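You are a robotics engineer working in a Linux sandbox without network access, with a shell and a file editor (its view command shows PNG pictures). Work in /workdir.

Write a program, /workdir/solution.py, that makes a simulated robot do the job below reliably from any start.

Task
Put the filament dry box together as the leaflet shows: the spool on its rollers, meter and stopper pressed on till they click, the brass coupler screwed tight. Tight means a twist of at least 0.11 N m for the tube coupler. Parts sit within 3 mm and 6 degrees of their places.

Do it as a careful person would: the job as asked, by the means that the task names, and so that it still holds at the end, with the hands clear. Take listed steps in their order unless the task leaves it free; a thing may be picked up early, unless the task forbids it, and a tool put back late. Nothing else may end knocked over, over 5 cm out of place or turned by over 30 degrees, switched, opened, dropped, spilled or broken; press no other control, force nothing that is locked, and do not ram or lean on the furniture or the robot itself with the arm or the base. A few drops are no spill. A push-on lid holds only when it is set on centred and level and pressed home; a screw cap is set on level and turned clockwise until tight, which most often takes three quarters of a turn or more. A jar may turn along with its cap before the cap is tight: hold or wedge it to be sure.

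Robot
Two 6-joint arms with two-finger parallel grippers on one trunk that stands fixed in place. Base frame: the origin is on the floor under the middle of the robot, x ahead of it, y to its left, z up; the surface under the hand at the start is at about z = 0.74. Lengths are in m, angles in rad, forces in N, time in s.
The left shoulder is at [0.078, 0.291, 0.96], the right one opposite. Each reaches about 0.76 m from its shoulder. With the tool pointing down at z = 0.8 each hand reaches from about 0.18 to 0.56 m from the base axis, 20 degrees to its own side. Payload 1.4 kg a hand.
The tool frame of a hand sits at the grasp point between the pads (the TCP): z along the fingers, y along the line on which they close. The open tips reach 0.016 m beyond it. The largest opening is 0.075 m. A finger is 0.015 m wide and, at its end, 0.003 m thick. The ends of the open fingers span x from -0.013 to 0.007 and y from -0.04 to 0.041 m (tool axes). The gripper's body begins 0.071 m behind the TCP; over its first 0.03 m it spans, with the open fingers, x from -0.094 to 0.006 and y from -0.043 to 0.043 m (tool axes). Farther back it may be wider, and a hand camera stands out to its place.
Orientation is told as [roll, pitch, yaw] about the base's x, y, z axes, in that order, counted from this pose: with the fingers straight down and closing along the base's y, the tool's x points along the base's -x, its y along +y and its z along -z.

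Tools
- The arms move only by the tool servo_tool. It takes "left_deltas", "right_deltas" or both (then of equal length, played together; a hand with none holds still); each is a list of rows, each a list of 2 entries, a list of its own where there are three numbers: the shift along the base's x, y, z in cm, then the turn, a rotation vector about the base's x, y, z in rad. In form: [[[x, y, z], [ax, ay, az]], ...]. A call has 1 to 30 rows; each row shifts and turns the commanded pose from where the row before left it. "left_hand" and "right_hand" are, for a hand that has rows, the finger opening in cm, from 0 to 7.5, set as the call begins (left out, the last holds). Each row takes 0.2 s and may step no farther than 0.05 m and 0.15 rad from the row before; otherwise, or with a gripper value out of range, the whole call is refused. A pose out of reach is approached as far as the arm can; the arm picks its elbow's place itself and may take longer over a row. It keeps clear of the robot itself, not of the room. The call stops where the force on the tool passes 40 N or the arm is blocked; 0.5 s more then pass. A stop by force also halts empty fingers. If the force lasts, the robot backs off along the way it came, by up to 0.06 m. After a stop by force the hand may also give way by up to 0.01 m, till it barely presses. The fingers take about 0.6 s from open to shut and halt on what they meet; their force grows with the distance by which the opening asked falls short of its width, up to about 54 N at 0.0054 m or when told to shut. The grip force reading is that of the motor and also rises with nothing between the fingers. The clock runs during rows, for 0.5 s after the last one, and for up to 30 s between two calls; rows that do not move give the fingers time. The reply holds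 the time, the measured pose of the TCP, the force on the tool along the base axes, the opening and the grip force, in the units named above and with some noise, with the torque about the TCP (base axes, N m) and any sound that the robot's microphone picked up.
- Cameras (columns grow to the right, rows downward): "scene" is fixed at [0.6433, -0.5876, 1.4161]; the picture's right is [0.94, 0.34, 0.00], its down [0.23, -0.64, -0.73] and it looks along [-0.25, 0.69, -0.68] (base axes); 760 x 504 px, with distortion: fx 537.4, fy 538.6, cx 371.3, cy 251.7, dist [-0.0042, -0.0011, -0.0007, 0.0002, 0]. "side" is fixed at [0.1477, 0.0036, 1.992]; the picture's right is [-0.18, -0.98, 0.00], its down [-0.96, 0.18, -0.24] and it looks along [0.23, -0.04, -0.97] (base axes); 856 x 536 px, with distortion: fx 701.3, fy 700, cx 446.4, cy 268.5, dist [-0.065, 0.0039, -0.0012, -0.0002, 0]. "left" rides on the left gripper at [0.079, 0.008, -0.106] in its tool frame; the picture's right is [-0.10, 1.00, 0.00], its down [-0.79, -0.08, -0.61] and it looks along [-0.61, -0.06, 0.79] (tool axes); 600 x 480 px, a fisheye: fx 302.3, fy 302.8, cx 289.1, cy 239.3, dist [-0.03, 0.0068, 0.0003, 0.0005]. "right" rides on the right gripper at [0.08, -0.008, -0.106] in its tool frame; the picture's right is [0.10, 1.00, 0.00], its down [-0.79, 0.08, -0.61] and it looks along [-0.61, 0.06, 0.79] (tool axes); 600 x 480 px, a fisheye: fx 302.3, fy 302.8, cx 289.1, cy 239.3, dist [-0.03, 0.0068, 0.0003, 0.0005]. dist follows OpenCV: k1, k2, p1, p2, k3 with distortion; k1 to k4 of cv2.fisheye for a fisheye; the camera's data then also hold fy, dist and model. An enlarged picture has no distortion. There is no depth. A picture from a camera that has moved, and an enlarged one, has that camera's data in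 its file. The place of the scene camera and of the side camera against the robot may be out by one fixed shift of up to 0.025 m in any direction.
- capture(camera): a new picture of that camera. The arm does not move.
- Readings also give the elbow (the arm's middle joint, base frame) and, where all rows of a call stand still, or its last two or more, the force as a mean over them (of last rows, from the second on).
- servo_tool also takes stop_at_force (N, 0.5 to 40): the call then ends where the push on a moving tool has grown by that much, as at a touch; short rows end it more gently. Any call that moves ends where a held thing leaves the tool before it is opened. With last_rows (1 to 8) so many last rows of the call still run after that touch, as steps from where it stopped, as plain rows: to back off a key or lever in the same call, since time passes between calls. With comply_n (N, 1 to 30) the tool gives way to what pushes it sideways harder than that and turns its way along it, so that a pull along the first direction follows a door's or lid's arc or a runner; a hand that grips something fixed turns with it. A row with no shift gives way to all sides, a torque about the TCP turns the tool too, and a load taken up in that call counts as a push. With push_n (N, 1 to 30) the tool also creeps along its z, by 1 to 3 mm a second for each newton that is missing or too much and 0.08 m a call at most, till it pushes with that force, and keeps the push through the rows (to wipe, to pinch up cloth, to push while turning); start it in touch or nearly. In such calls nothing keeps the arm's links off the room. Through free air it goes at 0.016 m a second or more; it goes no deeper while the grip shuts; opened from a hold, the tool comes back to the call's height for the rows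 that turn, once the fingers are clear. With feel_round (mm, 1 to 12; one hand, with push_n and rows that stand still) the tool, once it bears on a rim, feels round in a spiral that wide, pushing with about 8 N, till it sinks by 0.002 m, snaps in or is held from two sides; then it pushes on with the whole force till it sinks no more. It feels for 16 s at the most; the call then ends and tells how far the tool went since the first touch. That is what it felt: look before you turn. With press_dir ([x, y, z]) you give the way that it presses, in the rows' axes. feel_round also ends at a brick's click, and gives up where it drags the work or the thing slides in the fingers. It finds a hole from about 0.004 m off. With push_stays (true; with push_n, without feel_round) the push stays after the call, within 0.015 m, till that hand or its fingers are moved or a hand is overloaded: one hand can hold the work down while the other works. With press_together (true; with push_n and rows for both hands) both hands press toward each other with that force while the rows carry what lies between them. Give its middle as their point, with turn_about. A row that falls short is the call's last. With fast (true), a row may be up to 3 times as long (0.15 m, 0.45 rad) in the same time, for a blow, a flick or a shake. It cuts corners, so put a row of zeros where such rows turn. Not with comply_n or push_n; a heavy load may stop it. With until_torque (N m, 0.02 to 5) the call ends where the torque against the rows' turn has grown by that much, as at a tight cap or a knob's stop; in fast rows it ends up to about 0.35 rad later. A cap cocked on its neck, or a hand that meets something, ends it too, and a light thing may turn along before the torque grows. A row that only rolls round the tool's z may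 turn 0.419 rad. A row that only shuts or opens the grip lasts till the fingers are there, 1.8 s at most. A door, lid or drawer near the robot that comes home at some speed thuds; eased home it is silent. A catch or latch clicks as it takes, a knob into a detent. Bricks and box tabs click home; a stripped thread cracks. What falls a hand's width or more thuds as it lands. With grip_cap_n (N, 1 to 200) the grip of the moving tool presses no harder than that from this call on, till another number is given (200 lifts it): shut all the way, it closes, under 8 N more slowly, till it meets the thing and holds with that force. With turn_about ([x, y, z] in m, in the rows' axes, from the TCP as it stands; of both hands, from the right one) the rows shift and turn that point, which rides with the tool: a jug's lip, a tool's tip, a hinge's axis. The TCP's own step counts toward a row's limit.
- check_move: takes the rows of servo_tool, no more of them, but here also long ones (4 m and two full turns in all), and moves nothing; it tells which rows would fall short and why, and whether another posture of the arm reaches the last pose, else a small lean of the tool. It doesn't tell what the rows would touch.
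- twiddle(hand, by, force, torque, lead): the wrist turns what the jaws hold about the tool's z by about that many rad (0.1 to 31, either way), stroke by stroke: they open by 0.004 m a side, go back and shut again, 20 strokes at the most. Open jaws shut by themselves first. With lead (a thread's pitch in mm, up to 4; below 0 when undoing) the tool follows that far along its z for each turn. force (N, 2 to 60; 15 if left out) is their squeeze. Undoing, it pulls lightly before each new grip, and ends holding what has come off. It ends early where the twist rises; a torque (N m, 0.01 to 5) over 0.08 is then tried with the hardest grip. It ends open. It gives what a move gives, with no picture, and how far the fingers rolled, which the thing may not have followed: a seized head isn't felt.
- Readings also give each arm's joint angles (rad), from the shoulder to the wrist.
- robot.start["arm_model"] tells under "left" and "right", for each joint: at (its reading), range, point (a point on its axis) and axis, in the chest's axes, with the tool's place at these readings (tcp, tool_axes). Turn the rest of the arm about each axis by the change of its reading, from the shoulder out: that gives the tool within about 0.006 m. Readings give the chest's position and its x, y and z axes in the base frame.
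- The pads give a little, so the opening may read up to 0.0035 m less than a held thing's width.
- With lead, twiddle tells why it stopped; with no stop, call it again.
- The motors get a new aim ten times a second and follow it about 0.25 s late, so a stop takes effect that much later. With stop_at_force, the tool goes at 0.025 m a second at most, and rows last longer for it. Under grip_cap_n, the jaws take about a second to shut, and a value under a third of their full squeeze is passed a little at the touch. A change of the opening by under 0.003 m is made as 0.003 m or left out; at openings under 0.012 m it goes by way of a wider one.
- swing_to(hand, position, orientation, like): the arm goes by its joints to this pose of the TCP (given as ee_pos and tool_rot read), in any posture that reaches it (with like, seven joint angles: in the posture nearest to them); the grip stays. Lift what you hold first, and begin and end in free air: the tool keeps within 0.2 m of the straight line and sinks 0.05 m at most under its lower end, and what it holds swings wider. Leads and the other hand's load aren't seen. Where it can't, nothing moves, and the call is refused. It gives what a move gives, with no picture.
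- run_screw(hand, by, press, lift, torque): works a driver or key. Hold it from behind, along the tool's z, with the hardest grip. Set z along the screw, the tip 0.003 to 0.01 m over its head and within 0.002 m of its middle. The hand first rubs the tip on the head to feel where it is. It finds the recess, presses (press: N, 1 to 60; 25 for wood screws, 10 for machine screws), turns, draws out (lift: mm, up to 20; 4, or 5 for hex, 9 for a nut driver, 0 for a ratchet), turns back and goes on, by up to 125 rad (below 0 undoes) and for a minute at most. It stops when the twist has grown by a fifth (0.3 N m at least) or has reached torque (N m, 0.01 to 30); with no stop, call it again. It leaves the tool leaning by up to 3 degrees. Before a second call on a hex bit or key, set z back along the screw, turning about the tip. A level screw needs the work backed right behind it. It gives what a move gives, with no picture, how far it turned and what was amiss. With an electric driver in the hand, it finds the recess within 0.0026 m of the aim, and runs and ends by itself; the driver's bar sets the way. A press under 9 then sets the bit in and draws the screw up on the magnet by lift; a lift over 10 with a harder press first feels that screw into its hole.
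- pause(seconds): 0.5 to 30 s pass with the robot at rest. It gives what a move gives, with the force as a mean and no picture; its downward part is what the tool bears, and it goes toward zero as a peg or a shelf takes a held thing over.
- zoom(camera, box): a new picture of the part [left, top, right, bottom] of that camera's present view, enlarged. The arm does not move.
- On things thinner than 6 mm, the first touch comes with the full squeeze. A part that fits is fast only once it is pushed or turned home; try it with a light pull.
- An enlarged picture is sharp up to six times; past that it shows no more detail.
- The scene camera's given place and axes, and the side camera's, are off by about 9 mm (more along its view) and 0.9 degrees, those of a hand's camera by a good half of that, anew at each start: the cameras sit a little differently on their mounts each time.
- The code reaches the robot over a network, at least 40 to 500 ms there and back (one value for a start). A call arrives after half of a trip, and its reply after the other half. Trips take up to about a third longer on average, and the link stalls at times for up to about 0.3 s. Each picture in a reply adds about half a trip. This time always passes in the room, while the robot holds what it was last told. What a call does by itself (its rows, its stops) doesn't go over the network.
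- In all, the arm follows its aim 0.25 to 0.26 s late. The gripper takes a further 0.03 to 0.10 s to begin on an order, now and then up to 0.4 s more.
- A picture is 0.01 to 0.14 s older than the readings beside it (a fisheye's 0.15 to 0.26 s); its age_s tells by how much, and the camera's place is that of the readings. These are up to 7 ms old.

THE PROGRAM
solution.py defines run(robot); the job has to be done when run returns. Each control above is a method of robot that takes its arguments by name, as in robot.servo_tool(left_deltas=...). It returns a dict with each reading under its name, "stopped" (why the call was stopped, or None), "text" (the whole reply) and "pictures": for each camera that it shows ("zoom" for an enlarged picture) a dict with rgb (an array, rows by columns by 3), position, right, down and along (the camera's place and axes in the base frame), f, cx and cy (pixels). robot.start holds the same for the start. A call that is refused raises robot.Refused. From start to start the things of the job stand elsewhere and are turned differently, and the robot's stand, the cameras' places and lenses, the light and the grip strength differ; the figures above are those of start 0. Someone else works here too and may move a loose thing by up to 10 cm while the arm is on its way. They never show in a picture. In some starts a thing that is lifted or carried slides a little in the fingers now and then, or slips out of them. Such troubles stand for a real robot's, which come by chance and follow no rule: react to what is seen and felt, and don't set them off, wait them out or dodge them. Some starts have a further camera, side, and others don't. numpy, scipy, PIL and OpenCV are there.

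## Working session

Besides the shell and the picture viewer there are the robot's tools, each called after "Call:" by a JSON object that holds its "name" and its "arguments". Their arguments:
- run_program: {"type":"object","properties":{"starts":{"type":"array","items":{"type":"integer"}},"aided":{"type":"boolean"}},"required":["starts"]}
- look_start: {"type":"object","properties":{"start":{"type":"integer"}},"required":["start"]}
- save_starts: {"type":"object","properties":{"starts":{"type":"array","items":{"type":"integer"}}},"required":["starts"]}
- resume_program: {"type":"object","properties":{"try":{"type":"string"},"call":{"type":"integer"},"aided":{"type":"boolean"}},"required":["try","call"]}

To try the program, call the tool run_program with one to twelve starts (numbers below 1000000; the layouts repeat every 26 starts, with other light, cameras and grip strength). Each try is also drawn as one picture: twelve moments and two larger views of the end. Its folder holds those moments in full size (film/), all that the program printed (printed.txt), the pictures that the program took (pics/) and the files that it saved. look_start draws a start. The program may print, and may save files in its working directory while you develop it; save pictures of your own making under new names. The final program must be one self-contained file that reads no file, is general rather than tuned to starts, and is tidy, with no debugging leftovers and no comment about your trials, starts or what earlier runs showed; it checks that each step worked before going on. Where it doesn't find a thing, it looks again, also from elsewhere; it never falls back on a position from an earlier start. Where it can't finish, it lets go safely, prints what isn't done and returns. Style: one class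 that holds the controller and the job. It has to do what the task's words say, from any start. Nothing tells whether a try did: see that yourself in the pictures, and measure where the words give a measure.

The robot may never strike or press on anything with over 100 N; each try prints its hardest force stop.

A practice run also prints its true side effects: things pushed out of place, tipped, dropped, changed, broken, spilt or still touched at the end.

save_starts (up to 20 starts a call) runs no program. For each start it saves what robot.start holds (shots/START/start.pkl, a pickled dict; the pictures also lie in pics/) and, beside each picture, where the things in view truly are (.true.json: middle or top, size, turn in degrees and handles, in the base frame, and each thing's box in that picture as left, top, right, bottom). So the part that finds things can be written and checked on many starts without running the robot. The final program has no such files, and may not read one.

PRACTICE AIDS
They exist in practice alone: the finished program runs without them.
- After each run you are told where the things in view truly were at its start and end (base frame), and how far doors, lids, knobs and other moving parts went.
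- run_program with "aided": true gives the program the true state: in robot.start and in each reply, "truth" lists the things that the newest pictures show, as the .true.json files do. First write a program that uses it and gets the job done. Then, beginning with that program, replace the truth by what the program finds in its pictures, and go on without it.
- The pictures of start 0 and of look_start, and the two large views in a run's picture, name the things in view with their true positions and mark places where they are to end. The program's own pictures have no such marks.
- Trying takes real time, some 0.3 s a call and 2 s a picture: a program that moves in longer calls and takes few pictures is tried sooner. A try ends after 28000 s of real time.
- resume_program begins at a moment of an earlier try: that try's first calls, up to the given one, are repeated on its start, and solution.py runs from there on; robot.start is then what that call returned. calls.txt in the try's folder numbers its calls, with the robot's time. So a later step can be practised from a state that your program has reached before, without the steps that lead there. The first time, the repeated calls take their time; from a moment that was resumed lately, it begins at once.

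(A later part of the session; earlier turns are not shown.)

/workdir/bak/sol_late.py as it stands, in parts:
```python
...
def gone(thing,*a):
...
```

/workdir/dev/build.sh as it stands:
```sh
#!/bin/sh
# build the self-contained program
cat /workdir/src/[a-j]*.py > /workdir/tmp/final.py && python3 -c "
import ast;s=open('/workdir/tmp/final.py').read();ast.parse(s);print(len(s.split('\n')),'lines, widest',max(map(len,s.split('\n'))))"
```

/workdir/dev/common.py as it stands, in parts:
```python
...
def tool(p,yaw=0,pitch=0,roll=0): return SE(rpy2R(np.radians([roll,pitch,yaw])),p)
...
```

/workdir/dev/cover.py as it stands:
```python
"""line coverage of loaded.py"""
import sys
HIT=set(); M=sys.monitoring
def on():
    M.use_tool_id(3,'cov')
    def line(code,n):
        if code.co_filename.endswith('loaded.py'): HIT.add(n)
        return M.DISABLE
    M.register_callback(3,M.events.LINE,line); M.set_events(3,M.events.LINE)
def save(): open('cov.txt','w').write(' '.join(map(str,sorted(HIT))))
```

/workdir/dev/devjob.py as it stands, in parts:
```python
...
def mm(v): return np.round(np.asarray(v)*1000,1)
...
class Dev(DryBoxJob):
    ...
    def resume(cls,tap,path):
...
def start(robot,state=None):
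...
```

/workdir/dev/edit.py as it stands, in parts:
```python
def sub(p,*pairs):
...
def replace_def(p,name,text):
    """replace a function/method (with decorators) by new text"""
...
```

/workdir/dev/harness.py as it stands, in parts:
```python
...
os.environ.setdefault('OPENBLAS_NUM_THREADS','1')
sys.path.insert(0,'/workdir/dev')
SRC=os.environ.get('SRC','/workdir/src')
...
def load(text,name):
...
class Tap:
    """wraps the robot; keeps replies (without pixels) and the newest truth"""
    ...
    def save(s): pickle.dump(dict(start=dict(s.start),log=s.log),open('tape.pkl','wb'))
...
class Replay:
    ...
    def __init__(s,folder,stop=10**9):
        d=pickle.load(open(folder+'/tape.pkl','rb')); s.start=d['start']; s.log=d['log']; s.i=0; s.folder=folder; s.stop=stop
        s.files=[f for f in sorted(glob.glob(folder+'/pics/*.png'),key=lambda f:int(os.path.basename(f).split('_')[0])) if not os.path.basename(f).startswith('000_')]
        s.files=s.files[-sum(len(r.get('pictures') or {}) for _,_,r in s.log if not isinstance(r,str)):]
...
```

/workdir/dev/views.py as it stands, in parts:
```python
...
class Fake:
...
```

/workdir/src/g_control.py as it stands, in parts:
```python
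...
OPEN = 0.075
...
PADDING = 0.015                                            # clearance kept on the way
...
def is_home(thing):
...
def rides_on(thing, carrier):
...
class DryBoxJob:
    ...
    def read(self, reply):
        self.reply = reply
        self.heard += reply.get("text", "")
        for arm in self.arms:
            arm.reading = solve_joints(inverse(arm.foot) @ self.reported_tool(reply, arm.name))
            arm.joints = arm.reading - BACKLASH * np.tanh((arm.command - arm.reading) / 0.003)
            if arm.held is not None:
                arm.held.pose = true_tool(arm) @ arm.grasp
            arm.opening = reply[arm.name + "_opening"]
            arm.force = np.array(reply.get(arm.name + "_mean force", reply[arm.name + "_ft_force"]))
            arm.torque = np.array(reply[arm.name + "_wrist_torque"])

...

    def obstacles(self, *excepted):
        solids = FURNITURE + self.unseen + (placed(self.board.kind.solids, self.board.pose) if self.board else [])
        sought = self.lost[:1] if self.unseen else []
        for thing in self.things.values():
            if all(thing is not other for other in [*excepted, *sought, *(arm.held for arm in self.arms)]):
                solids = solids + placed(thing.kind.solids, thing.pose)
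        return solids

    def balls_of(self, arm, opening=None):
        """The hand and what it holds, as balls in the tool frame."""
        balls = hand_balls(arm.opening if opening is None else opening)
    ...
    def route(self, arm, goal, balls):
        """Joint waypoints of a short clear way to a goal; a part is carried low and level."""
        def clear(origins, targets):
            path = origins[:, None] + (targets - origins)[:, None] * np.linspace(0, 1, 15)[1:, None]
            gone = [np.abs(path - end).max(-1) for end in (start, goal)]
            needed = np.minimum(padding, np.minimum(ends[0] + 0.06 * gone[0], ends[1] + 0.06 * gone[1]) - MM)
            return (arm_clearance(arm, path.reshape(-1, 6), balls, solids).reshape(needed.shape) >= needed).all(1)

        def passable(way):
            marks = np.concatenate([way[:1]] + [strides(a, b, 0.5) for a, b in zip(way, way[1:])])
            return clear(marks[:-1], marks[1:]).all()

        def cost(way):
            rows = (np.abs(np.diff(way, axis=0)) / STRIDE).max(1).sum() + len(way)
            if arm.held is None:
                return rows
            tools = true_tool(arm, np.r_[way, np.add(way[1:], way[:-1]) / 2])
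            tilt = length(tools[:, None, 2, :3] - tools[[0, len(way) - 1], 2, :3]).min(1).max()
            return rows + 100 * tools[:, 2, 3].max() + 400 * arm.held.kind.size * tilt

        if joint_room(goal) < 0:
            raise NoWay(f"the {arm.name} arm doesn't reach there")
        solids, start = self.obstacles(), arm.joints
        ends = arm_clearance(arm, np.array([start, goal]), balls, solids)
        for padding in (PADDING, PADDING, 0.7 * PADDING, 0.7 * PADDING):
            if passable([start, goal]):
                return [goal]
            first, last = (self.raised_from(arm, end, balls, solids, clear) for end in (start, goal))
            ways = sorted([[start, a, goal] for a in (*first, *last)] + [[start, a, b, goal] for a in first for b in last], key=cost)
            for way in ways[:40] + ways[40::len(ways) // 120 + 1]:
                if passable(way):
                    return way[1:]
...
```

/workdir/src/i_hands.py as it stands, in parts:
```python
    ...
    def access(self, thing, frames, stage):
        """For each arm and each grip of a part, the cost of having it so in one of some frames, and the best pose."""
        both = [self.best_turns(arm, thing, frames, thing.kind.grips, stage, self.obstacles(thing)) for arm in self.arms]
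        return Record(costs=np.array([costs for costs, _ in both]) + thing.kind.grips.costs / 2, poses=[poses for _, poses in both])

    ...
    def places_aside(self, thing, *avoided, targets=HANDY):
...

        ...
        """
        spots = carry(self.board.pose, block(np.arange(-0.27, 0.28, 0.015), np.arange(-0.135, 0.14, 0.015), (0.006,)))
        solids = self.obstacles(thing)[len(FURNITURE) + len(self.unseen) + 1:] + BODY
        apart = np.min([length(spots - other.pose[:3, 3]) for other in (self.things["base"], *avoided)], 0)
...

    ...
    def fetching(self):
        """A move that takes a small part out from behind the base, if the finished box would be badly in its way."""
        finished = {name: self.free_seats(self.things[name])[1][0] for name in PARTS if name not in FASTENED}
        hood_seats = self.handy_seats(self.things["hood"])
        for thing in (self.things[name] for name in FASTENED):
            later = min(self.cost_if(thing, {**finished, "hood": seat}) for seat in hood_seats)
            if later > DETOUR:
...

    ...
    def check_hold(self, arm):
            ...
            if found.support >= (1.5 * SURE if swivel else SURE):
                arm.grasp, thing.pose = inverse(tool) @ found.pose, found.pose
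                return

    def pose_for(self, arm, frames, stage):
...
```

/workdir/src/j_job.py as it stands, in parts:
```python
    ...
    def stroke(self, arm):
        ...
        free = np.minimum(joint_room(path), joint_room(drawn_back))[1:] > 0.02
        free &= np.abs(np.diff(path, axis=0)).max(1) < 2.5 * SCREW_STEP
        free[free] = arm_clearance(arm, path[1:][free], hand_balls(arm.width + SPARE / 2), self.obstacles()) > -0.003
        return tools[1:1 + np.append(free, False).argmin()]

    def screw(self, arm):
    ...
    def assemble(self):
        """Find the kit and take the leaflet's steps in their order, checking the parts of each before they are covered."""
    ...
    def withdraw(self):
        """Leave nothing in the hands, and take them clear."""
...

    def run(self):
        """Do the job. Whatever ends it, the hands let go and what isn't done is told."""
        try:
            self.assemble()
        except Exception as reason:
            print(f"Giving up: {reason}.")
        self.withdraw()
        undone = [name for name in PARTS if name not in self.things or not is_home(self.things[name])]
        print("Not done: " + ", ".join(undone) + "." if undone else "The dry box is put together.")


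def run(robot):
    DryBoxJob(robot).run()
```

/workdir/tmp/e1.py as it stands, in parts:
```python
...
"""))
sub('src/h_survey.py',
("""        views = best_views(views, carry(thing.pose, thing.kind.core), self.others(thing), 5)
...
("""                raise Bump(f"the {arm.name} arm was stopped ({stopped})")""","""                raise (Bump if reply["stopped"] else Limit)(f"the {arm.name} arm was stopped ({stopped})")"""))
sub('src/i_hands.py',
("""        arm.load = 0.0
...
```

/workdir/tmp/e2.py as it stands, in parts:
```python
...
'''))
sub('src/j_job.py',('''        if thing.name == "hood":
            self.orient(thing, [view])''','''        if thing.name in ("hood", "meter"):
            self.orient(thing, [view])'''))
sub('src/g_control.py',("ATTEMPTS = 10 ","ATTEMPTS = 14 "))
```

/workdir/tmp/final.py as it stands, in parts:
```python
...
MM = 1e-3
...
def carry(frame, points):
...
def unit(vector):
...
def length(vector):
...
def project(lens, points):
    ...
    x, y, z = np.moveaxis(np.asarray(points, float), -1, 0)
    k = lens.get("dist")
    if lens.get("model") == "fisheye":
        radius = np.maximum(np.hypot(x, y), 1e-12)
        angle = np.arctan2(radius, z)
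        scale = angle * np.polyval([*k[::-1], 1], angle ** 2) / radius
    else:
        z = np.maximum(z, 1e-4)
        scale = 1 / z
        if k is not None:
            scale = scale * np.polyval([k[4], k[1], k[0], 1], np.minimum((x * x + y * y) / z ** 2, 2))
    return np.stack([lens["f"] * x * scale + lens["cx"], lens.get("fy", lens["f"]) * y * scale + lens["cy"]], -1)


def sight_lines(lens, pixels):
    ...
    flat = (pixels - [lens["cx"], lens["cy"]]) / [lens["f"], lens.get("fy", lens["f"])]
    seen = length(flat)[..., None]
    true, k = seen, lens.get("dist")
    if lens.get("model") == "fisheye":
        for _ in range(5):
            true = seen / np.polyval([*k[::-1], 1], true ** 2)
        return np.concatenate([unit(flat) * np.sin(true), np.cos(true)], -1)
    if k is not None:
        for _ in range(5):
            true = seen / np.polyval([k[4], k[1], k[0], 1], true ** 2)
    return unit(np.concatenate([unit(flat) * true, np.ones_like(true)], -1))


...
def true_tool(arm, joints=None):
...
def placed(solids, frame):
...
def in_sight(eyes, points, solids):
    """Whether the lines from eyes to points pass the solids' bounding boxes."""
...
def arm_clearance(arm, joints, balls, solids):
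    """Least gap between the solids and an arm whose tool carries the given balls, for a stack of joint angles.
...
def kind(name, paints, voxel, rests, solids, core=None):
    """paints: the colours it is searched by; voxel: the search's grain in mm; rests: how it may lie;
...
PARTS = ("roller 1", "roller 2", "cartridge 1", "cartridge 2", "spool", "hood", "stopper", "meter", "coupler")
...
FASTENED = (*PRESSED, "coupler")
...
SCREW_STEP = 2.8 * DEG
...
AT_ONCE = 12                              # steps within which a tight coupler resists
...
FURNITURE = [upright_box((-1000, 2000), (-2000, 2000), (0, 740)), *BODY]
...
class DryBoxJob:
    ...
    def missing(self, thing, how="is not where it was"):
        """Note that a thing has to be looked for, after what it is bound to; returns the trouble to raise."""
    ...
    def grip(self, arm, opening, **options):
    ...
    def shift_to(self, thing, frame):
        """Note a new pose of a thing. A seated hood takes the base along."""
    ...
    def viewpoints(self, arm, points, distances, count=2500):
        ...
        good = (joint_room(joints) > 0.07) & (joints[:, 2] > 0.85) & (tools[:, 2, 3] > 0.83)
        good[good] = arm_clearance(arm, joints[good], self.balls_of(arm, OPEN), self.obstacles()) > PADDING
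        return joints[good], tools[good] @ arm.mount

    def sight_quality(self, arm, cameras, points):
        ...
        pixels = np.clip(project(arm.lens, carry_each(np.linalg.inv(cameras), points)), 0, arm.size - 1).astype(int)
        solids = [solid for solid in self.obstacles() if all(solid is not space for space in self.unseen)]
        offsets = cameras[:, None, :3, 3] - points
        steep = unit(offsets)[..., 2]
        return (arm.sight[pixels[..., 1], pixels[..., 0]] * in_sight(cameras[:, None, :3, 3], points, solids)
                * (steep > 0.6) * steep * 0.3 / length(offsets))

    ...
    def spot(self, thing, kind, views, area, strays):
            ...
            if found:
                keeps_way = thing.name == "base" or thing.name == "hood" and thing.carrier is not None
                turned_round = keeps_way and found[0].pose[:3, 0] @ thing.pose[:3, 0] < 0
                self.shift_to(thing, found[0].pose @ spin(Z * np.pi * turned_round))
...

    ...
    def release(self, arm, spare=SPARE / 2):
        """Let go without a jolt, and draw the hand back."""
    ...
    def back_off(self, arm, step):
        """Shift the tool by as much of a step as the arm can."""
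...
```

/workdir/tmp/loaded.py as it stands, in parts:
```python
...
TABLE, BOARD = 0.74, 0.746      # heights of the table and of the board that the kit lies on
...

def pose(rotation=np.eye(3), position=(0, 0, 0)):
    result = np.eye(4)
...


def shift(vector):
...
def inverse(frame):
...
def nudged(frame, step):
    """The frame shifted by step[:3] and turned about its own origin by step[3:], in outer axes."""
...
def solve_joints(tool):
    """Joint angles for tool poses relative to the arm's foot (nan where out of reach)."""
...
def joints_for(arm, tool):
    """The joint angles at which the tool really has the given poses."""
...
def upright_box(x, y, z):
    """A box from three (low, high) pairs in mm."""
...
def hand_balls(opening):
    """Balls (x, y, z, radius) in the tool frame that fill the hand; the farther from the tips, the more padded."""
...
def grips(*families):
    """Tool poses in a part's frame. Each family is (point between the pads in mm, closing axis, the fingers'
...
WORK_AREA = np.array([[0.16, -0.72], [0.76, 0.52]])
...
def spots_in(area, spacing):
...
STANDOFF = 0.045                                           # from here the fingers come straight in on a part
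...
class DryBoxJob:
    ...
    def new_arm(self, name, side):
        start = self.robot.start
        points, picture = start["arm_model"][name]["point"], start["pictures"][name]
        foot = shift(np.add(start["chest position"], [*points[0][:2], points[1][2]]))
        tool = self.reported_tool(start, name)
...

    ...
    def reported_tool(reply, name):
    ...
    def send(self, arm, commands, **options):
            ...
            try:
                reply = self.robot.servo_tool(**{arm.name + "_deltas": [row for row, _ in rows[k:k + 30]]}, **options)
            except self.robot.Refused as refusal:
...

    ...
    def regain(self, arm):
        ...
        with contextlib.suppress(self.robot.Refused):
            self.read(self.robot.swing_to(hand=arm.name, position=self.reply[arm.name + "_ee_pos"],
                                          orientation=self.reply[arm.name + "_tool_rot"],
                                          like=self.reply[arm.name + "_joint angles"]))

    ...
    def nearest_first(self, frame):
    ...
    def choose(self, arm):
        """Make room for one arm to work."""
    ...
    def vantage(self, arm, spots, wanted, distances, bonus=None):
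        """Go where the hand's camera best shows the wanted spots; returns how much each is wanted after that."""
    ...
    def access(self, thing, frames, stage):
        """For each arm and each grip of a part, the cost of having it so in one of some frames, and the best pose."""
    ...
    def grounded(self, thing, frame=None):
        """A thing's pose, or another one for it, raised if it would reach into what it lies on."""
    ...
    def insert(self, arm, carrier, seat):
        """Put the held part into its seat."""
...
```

```bash
cd /workdir && cat > tmp/j4.py <<'E'
import sys; sys.path.insert(0,'/workdir/dev')
from harness import *
R=[]
for folder in sorted(glob.glob('runs/048_start*')+glob.glob('runs/04[1-4]_start*')+glob.glob('runs/03[4-9]_start*')):
    if not os.path.exists(folder+'/tape.pkl'): continue
    d=pickle.load(open(folder+'/tape.pkl','rb')); st=d['start']
    for name in('left','right'):
        pts=st['arm_model'][name]['point']; foot=shift(np.add(st['chest position'],[*pts[0][:2],pts[1][2]])); T=DryBoxJob.reported_tool(st,name)
        for i,(n,k,r) in enumerate(d['log'],1):
            if isinstance(r,str): continue
            if n=='swing_to' and k['hand']==name: T=pose(Rotation.from_euler('xyz',k['orientation']).as_matrix()@np.diag([-1,1,-1]),k['position'])
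            if n=='servo_tool' and name+'_deltas' in k:
                for s,w in k[name+'_deltas']: T=nudged(T,np.r_[np.round(np.array(s),2)/100,w])
                if len(k[name+'_deltas'])>=8 and len(k[name+'_deltas'])<30 and not r['stopped']:
                    q=solve_joints(inverse(foot)@DryBoxJob.reported_tool(r,name)); c=solve_joints(inverse(foot)@T)
                    R.append(np.r_[c,c-q,int(folder[5:8]),int(folder.split('start')[1]),i])
R=np.array(R); np.save('tmp/j4.npy',R); print(len(R))
E
python3 tmp/j4.py; python3 - <<'E'
import numpy as np
np.set_printoptions(precision=2,suppress=True,linewidth=200)
R=np.load('/workdir/tmp/j4.npy'); R=R[np.isfinite(R).all(1)]
print('rows: elbow bins; cols: j4 bins; n / n with |lead4|>60')
eb=[0.4,.55,.65,.75,.9,1.2,3]; jb=[-2,1.0,1.2,1.3,1.38,1.45,1.6]
for a,b in zip(eb,eb[1:]):
    print(a,[f"{((m:=(R[:,2]>=a)&(R[:,2]<b)&(R[:,3]>=c)&(R[:,3]<d))).sum()}/{(np.abs(R[m,9])>.06).sum()}" for c,d in zip(jb,jb[1:])])
B=R[(R[:,3]>1.36)]; B=B[np.argsort(B[:,3])]
print(B[-45:])
E
```

```text
8717
rows: elbow bins; cols: j4 bins; n / n with |lead4|>60
0.4 ['2/0', '2/0', '1/0', '0/0', '2/0', '15/5']
0.55 ['10/0', '1/0', '2/0', '4/0', '7/0', '14/8']
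0.65 ['11/0', '20/1', '12/0', '8/0', '10/0', '19/4']
0.75 ['75/1', '90/0', '70/0', '81/0', '52/0', '47/0']
0.9 ['474/6', '448/0', '279/0', '358/0', '272/0', '154/1']
1.2 ['2487/24', '1077/0', '805/0', '1192/0', '460/0', '155/0']
[[ -0.84   0.61   1.08   1.5   -0.16   2.01   0.01   0.03  -0.03   0.02  -0.     0.01  48.   144.   592.  ]
 [ -0.43   0.9    0.66   1.5   -0.51   1.52   0.01   0.03  -0.02   0.02  -0.02   0.01  34.    44.   592.  ]
 [ -0.42   0.79   0.84   1.5   -0.32   1.6    0.01   0.03  -0.02   0.01  -0.     0.01  34.    30.   847.  ]
 [ -0.31   0.93   0.57   1.51  -0.54   1.51   0.01   0.02  -0.     0.13  -0.02   0.02  48.   141.   716.  ]
 [ -0.24   0.95   0.6    1.51  -0.72   1.55   0.01   0.03  -0.02   0.12  -0.02   0.01  37.    37.   725.  ]
 [  0.7    0.76   0.88   1.51  -0.18   1.61   0.01   0.02  -0.01   0.01   0.     0.01  48.   146.   715.  ]
 [ -0.42   0.78   0.83   1.51  -0.32   1.59   0.01   0.01  -0.     0.01  -0.     0.    34.    30.   819.  ]
 [ -0.42   0.71   1.     1.51  -0.44   1.7    0.01   0.03  -0.03   0.02   0.01   0.01  48.   145.   750.  ]
 [ -0.24   0.85   0.85   1.51  -0.72   1.62   0.01   0.02  -0.01   0.    -0.02   0.01  37.    54.   611.  ]
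 [ -0.33   0.95   0.57   1.51  -0.55   1.52   0.01   0.02  -0.01   0.14  -0.01   0.01  37.    37.   662.  ]
 [ -0.12   1.07   0.43   1.51  -0.77   1.35   0.01   0.06  -0.08   0.05  -0.02   0.02  34.    61.   663.  ]
 [ -0.43   0.9    0.64   1.51  -0.5    1.49   0.01   0.04  -0.04   0.03  -0.02   0.01  34.    44.   623.  ]
 [ -0.24   0.86   0.83   1.51  -0.72   1.58   0.01   0.01   0.    -0.    -0.02   0.01  37.    54.   678.  ]
 [ -0.31   0.94   0.55   1.51  -0.53   1.49   0.01   0.02  -0.02   0.15  -0.02   0.01  48.   141.   783.  ]
 [ -0.34   0.73   0.94   1.52  -0.32   1.72   0.01   0.02  -0.01   0.01   0.     0.02  37.    59.   771.  ]
 [ -0.4    0.69   1.01   1.52  -0.45   1.72   0.     0.03  -0.03   0.02   0.02   0.01  48.   145.   720.  ]
 [ -0.24   0.85   0.84   1.52  -0.73   1.62   0.01   0.02  -0.01   0.01  -0.02   0.02  37.    54.   545.  ]
 [ -0.32   0.73   0.94   1.52  -0.33   1.67   0.01   0.01   0.    -0.     0.     0.01  37.    59.   645.  ]
 [ -0.42   0.8    0.83   1.52  -0.32   1.68   0.01   0.02  -0.01   0.02  -0.     0.01  34.    30.   785.  ]
 [ -0.41   0.8    0.83   1.52  -0.32   1.71   0.01   0.02  -0.02   0.02   0.     0.01  34.    30.   754.  ]
 [ -0.1    1.08   0.42   1.52  -0.8    1.39   0.01   0.06  -0.08   0.05  -0.02   0.02  34.    61.   754.  ]
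 [ -0.32   0.94   0.56   1.52  -0.54   1.51   0.01   0.     0.02   0.16  -0.01   0.01  37.    37.   788.  ]
 [ -0.34   0.74   0.92   1.52  -0.33   1.67   0.01   0.02  -0.02   0.01  -0.     0.02  37.    59.   741.  ]
 [ -0.2    0.79   0.89   1.52  -0.19  -1.31   0.01   0.03  -0.02   0.02  -0.     0.01  37.    59.   588.  ]
 [  0.35   0.72   0.91   1.52  -0.34   1.85   0.01   0.03  -0.03   0.02  -0.     0.02  48.   150.   681.  ]
 [ -0.55   0.65   1.01   1.52  -0.16   2.04   0.01   0.02  -0.02   0.02  -0.     0.02  34.    53.   587.  ]
 [  0.34   0.72   0.89   1.53  -0.33   1.83   0.01   0.03  -0.03   0.03  -0.     0.02  48.   150.   608.  ]
 [ -0.23   0.95   0.6    1.53  -0.69   1.66   0.01   0.03  -0.02   0.14  -0.     0.01  48.   141.   750.  ]
 [ -0.32   0.96   0.52   1.53  -0.52   1.45   0.01   0.03  -0.03   0.17  -0.02   0.01  37.    37.   847.  ]
 [ -0.33   0.78   0.82   1.53  -0.48   1.62   0.01   0.02  -0.02   0.03   0.     0.01  34.    30.   724.  ]
 [  0.56   0.98   0.54   1.53  -0.68   1.5    0.01   0.03  -0.04   0.02  -0.02   0.01  48.   140.   582.  ]
 [ -0.72   0.82   0.72   1.53  -0.25   1.61   0.01   0.02  -0.01   0.08  -0.     0.01  48.   146.   905.  ]
 [  0.81   0.95   0.6    1.53  -0.71   1.48   0.01   0.03  -0.02   0.01  -0.02   0.01  37.    50.   470.  ]
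 [ -0.42   0.7    0.99   1.53  -0.43   1.78   0.01   0.02  -0.02   0.01   0.02   0.01  48.   145.   690.  ]
 [ -0.31   0.96   0.52   1.53  -0.55   1.46   0.     0.01   0.01   0.19  -0.02   0.01  37.    37.   691.  ]
 [ -0.41   0.7    0.98   1.54  -0.43   1.76   0.01   0.03  -0.03   0.02   0.01   0.01  48.   145.   607.  ]
 [  0.35   0.72   0.91   1.54  -0.32   1.9    0.01   0.03  -0.03   0.03   0.01   0.02  48.   150.   762.  ]
 [  0.2    0.97   0.49   1.54   0.5   -1.05  -0.01   0.01  -0.03   0.02   0.02  -0.01  48.   140.   803.  ]
 [ -0.1    1.07   0.43   1.54  -0.79   1.4    0.01   0.06  -0.07   0.06  -0.02   0.02  34.    61.   579.  ]
 [  0.8    0.75   0.85   1.54  -0.35   1.61   0.01   0.03  -0.03   0.02   0.     0.01  48.   146.   646.  ]
 [ -0.33   0.72   0.92   1.54  -0.33   1.71   0.01   0.02  -0.03   0.02  -0.     0.02  37.    59.   708.  ]
 [  0.35   0.74   0.89   1.54  -0.32   1.91   0.01   0.03  -0.03   0.04   0.01   0.02  48.   150.   708.  ]
 [ -0.32   0.75   0.91   1.55  -0.35   1.75   0.01   0.02  -0.04   0.03   0.     0.01  37.    59.   615.  ]
 [  0.56   0.99   0.52   1.55  -0.68   1.54   0.01   0.06  -0.07   0.05  -0.02   0.02  48.   140.   762.  ]
 [ -0.23   0.73   0.92   1.56  -0.51   1.7    0.02   0.03  -0.05   0.04  -0.     0.02  37.    59.   676.  ]]
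```

```bash
cd /workdir && python3 - <<'E'
import sys; sys.path.insert(0,'dev')
from edit import *
sub('a_geometry.py',('''    k = lens.get("dist")
    if lens.get("model") == "fisheye":
        radius = np.maximum(np.hypot(x, y), 1e-12)
        angle = np.arctan2(radius, z)
        scale = angle * np.polyval([*k[::-1], 1], angle ** 2) / radius
    else:
        z = np.maximum(z, 1e-4)
        scale = 1 / z
        if k is not None:
            scale = scale * np.polyval([k[4], k[1], k[0], 1], np.minimum((x * x + y * y) / z ** 2, 2))
''','''    if lens.get("model") == "fisheye":
        radius = np.maximum(np.hypot(x, y), 1e-12)
        angle = np.arctan2(radius, z)
        scale = angle * np.polyval([*lens["dist"][::-1], 1], angle ** 2) / radius
    else:
        scale = 1 / np.maximum(z, 1e-4)
'''),('''    seen = length(flat)[..., None]
    true, k = seen, lens.get("dist")
    if lens.get("model") == "fisheye":
        for _ in range(5):
            true = seen / np.polyval([*k[::-1], 1], true ** 2)
        return np.concatenate([unit(flat) * np.sin(true), np.cos(true)], -1)
    if k is not None:
        for _ in range(5):
            true = seen / np.polyval([k[4], k[1], k[0], 1], true ** 2)
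    return unit(np.concatenate([unit(flat) * true, np.ones_like(true)], -1))
''','''    angle = seen = length(flat)[..., None]
    if lens.get("model") != "fisheye":
        return unit(np.concatenate([flat, np.ones_like(seen)], -1))
    for _ in range(5):
        angle = seen / np.polyval([*lens["dist"][::-1], 1], angle ** 2)
    return np.concatenate([unit(flat) * np.sin(angle), np.cos(angle)], -1)
'''))
replace_def('g_control.py','obstacles','''
    def obstacles(self, *excepted):
        """The room that the furniture, the board and the things take up, but for some and for what the hands carry."""
        solids = FURNITURE + (placed(self.board.kind.solids, self.board.pose) if self.board else [])
        held = [arm.held for arm in self.arms if arm.held is not None]
        for thing in self.things.values():
            if all(thing is not other for other in [*excepted, *held]) and not any(rides_on(thing, other) for other in held):
                solids = solids + placed(thing.kind.solids, thing.pose)
        return solids
''')
sub('g_control.py',('''                arm.held.pose = true_tool(arm) @ arm.grasp
''','''                self.shift_to(arm.held, true_tool(arm) @ arm.grasp)
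'''),('''        """Joint waypoints of a short clear way to a goal; a part is carried low and level."""
''','''        """Joint waypoints of a short clear way to a goal; a part is carried low and level.

        The arm may start or end where a lost thing was or may be, but that excuses nothing near the known things.
        """
'''),('''            needed = np.minimum(padding, np.minimum(ends[0] + 0.06 * gone[0], ends[1] + 0.06 * gone[1]) - MM)
            return (arm_clearance(arm, path.reshape(-1, 6), balls, solids).reshape(needed.shape) >= needed).all(1)
''','''            free = np.ones(len(path), bool)
            for group, gaps in zip(groups, ends):
                needed = np.minimum(padding, np.minimum(gaps[0] + 0.06 * gone[0], gaps[1] + 0.06 * gone[1]) - MM)
                free &= (arm_clearance(arm, path.reshape(-1, 6), balls, group).reshape(needed.shape) >= needed).all(1)
            return free
'''),('''        solids, start = self.obstacles(), arm.joints
        ends = arm_clearance(arm, np.array([start, goal]), balls, solids)
''','''        start, solids = arm.joints, self.obstacles() + self.unseen
        groups = list(filter(None, [self.obstacles(*self.lost), self.unseen, *(placed(each.kind.solids, each.pose) for each in self.lost)]))
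        ends = [arm_clearance(arm, np.array([start, goal]), balls, group) for group in groups]
'''))
sub('h_survey.py',('self.balls_of(arm, OPEN), self.obstacles()) > PADDING','self.balls_of(arm, OPEN), self.obstacles() + self.unseen) > PADDING'),
('''        solids = [solid for solid in self.obstacles() if all(solid is not space for space in self.unseen)]
''',''),('in_sight(cameras[:, None, :3, 3], points, solids)','in_sight(cameras[:, None, :3, 3], points, self.obstacles(*self.lost))'),
('''                keeps_way = thing.name == "base" or thing.name == "hood" and thing.carrier is not None
''','''                keeps_way = thing.name == "base" or thing.carrier is not None
'''))
sub('i_hands.py',('[len(FURNITURE) + len(self.unseen) + 1:]','[len(FURNITURE) + 1:]'),
('''        for thing in (self.things[name] for name in FASTENED):
''','''        for thing in (self.things[name] for name in FASTENED if self.things[name].carrier is None):
'''),('''"""A move that takes a small part out from''','''"""A move that takes a loose small part out from'''),
('''                arm.grasp, thing.pose = inverse(tool) @ found.pose, found.pose
                return
''','''                arm.grasp = inverse(tool) @ found.pose
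                return self.shift_to(thing, found.pose)
'''))
sub('j_job.py',('''        free &= np.abs(np.diff(path, axis=0)).max(1) < 2.5 * SCREW_STEP
''','''        free &= np.abs(np.diff(path, axis=0)).max(1) < 2.5 * SCREW_STEP
        stalling = (drawn_back[1:, 2] < 0.75) & (drawn_back[1:, 3] > 1.42)      # the arm nearly straight, the wrist far bent
        free[2 * AT_ONCE:] &= ~stalling[2 * AT_ONCE:]
'''))
replace_def('j_job.py','run','''
    def run(self):
        """Do the job. Whatever ends it, the hands let go, and what isn't done is told."""
        try:
            self.assemble()
        except Exception as reason:
            print(f"Giving up: {reason}.")
            self.withdraw()
            home = {name for name, thing in self.things.items() if is_home(thing)} - {thing.name for thing in self.lost}
            print("Not done: " + (", ".join(name for name in PARTS if name not in home) or "the last check") + ".")
        else:
            self.withdraw()
            print("The dry box is put together.")
''') if False else None
s=open('src/j_job.py').read()
a=s.index('    def run(self):'); b=s.index('\n\ndef run(robot)')
s=s[:a]+'''    def run(self):
        """Do the job. Whatever ends it, the hands let go, and what isn't done is told."""
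        try:
            self.assemble()
        except Exception as reason:
            print(f"Giving up: {reason}.")
            self.withdraw()
            home = {name for name, thing in self.things.items() if is_home(thing)} - {thing.name for thing in self.lost}
            print("Not done: " + (", ".join(name for name in PARTS if name not in home) or "the last check") + ".")
        else:
            self.withdraw()
            print("The dry box is put together.")
'''+s[b:]
open('src/j_job.py','w').write(s)
E
sh dev/build.sh; grep -n "unseen\|obstacles(" src/*.py | cut -c1-170; awk 'length>140' tmp/final.py; tail -22 src/j_job.py
```

```text
2332 lines, widest 140
src/g_control.py:82:        self.unseen = UNSEEN
src/g_control.py:237:    def obstacles(self, *excepted):
src/g_control.py:282:        start, solids = arm.joints, self.obstacles() + self.unseen
src/g_control.py:283:        groups = list(filter(None, [self.obstacles(*self.lost), self.unseen, *(placed(each.kind.solids, each.pose) for each in self.lost)]))
src/h_survey.py:70:        good[good] = arm_clearance(arm, joints[good], self.balls_of(arm, OPEN), self.obstacles() + self.unseen) > PADDING
src/h_survey.py:78:        return (arm.sight[pixels[..., 1], pixels[..., 0]] * in_sight(cameras[:, None, :3, 3], points, self.obstacles(*self.lost))
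src/h_survey.py:121:        self.board, self.unseen, self.views = self.things.pop("board"), [], []
src/h_survey.py:208:            self.unseen = [upright_box(*area.T / MM, (700, (BOARD + min(kind.size, 0.175)) / MM))]
src/h_survey.py:219:                self.unseen = []
src/i_hands.py:51:        both = [self.best_turns(arm, thing, frames, thing.kind.grips, stage, self.obstacles(thing)) for arm in self.arms]
src/i_hands.py:77:        solids = self.obstacles(thing)[len(FURNITURE) + 1:] + BODY
src/i_hands.py:249:            costs, poses = self.best_turns(arm, arm.held, frames, held, stage, self.obstacles(), 0.012)
src/j_job.py:27:        """From a picture of a part and its carrier together: "seated", "amiss" or "unseen"."""
src/j_job.py:31:            return "unseen"
src/j_job.py:58:            if verdicts.get(thing.name) == "unseen":
src/j_job.py:105:            costs = self.effort(arm, tools, np.zeros(len(tools)), self.obstacles(thing), 0.005)
src/j_job.py:141:        free[free] = arm_clearance(arm, path[1:][free], hand_balls(arm.width + SPARE / 2), self.obstacles()) > -0.003
                if arm.held is not None:
                    self.lower(arm, shift(Z * (TABLE - arm.held.pose[2, 3])) @ arm.held.pose)
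                    self.release(arm)
            with contextlib.suppress(Trouble, ValueError):
                self.park(arm)

    def run(self):
        """Do the job. Whatever ends it, the hands let go, and what isn't done is told."""
        try:
            self.assemble()
        except Exception as reason:
            print(f"Giving up: {reason}.")
            self.withdraw()
            home = {name for name, thing in self.things.items() if is_home(thing)} - {thing.name for thing in self.lost}
            print("Not done: " + (", ".join(name for name in PARTS if name not in home) or "the last check") + ".")
        else:
            self.withdraw()
            print("The dry box is put together.")


def run(robot):
    DryBoxJob(robot).run()
```

```bash
cd /workdir && cat > tmp/routes.py <<'E'
import sys; sys.path.insert(0,'/workdir/dev')
from views import *
import collections
class O(Dev):
    def log(s,*a): pass
    def drive(s,arm,path,*a,**k):
        path=np.array(path); b=hand_balls(arm.opening)
        s.worst=min(s.worst,arm_clearance(arm,path[3:],b,s.obstacles(*s.lost)).min() if len(path)>3 else 1); arm.joints=arm.command=path[-1]
res=collections.Counter(); W=[]
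for f in sys.argv[1:]:
    job=O.resume(Fake(),f+'/state_survey.pkl'); home=[a.joints for a in job.arms]
    for name in('roller 1','cartridge 1','spool','hood','meter','coupler'):
        for mode in('slip','standoff','look'):
            for a,q in zip(job.arms,home): a.joints=q; a.opening=.075
            job.lost=[]; job.unseen=[]; job.worst=1
            t=job.things[name]; keep=t.pose
            acc=job.access(t,[job.grounded(t)],'take'); i,k=np.unravel_index(acc.costs.argmin(),acc.costs.shape)
            if not np.isfinite(acc.costs[i,k]): continue
            arm=job.arms[i]; tool=acc.poses[i][k]@t.kind.grips.tools[k]
            if mode=='slip': arm.joints=joints_for(arm,shift(Z*.03)@tool); t.pose=shift(Z*.03)@t.pose; arm.opening=0.
            elif mode=='standoff': arm.joints=joints_for(arm,tool@shift(-Z*STANDOFF))
            else:
                try: job.vantage(arm,t.pose[None,:3,3]+Z*.08,np.ones(1),(.16,.25))
                except NoWay: continue
            job.lost=[t]; place=t.pose[:3,3]; area=np.clip([place[:2]-.14,place[:2]+.14],*WORK_AREA); spots=spots_in(area,.035); job.worst=1
            job.unseen=[upright_box(*area.T/MM,(700,(BOARD+min(t.kind.size,.175))/MM))]
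            try:
                a=job.nearest_first(t.pose)[0]; job.choose(a); job.vantage(a,spots,np.ones(len(spots)),(.22,.33)); res[mode,'ok']+=1
            except NoWay as e: res[mode,'noway']+=1; print(f,name,mode,e,flush=True)
            W.append(job.worst); t.pose=keep
print(dict(res),'worst known clearance',mm(np.sort(W)[:8]))
E
(timeout 560 python3 tmp/routes.py runs/048_start1{33,40,41,44} > tmp/s1.txt 2>&1 & timeout 560 python3 tmp/routes.py runs/048_start1{45,46,49,50} > tmp/s2.txt 2>&1; wait); tail -n 12 tmp/s1.txt tmp/s2.txt
```

```text
==> tmp/s1.txt <==
{('slip', 'ok'): 23, ('standoff', 'ok'): 23, ('look', 'ok'): 23} worst known clearance [15.5 16.3 16.5 16.7 16.7 17.6 19.  21. ]

==> tmp/s2.txt <==
{('slip', 'ok'): 22, ('standoff', 'ok'): 22, ('look', 'ok'): 22} worst known clearance [15.  15.6 15.8 16.6 16.8 17.8 18.7 18.9]
```

```bash
cd /workdir && cat > bak/sol_faults2.py <<'E'
import sys; sys.path.insert(0,'/workdir/dev')
import cover; cover.on()
from devjob import *
class F(Dev):
    """pretends troubles, to run the recovery paths"""
    todo=[]; blind=None
    def once(s,tag):
        if tag in s.todo: s.todo.remove(tag); s.log('INJECT',tag); return True
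    def survey(s):
        super().survey(); s.save('survey')
        d=np.random.default_rng(int(s.robot.start['pictures']['left']['rgb'].sum())); pick=lambda *a:str(d.choice(a))
        s.todo=['unseen '+pick('spool','spool','cartridge 1'),'unseen meter','amiss hood','nobase','amiss '+pick('roller 1','cartridge 2','spool'),
                'refused '+pick('cartridge 1','spool','stopper'),'drop '+pick('roller 2','cartridge 2','meter'),'rim '+pick('roller 1','stopper','meter')]
        s.log('TODO',s.todo)
    def send(s,arm,*a,**k):
        if arm.held is not None and sys._getframe(2).f_code.co_name=='drive' and s.once('refused '+arm.held.name): k['stop_at_force']=999
        return super().send(arm,*a,**k)
    def lift(s,arm):
        if s.once('drop '+arm.held.name):
            s.back_off(arm,Z*.02); t=arm.held; arm.held=None; s.grip(arm,arm.opening+.008); s.back_off(arm,Z*.03); arm.load=0.
            raise s.missing(t,'pretends to slip')
        return super().lift(arm)
    rim=0
    def entered(s,thing):
        if sys._getframe(1).f_code.co_name=='insert':
            if s.once('rim '+thing.name): s.rim=2
            if s.rim: s.rim-=1; return False
        return super().entered(thing)
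    def leave(s,arm,thing):
        if thing.name=='hood' and s.once('nobase'):
            s.release(arm); s.blind='carrier'
            try: return DryBoxJob.inspect(s,[thing])
            finally: s.blind=None
        return super().leave(arm,thing)
    def inspect(s,parts):
        if len(parts)>1: s.blind=next((v+' '+p.name for p in parts for v in('unseen','amiss') if s.once(v+' '+p.name)),None)
        try: return super().inspect(parts)
        finally: s.blind=None
    def track(s,carrier,view):
        return super().track(carrier,view) and s.blind!='carrier'
    def judge(s,arm,thing):
        return s.blind.split()[0] if s.blind and s.blind.split(' ',1)[-1]==thing.name else super().judge(arm,thing)
    def assemble(s):
        try: super().assemble()
        except Exception: traceback.print_exc(file=sys.stdout); raise
    @contextlib.contextmanager
    def trying(s):
        with super().trying():
            try: yield
            except ValueError: traceback.print_exc(file=sys.stdout); raise
def run(robot):
    sys.stdout=open('log.txt','w',buffering=1)
    job=F(Tap(robot))
    try: job.run()
    except Exception: traceback.print_exc(file=sys.stdout)
    finally: cover.save(); job.robot.save(); job.save('end'); print('CPU',time.process_time())
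E
python3 - <<'E'
s=open('/workdir/bak/sol_faults2.py').read()
s=s.replace("sys._getframe(2).f_code.co_name=='drive' and ","sys._getframe(1).f_code.co_name=='drive' and ")
open('/workdir/bak/sol_faults2.py','w').write(s)
E
cp bak/sol_faults2.py solution.py; cp -r src bak/src_049; cp tmp/final.py bak/final_049.py
cd tmp && python3 -c "
import sys; sys.path.insert(0,'/workdir'); import solution; print('ok')"
```

```text
ok
```

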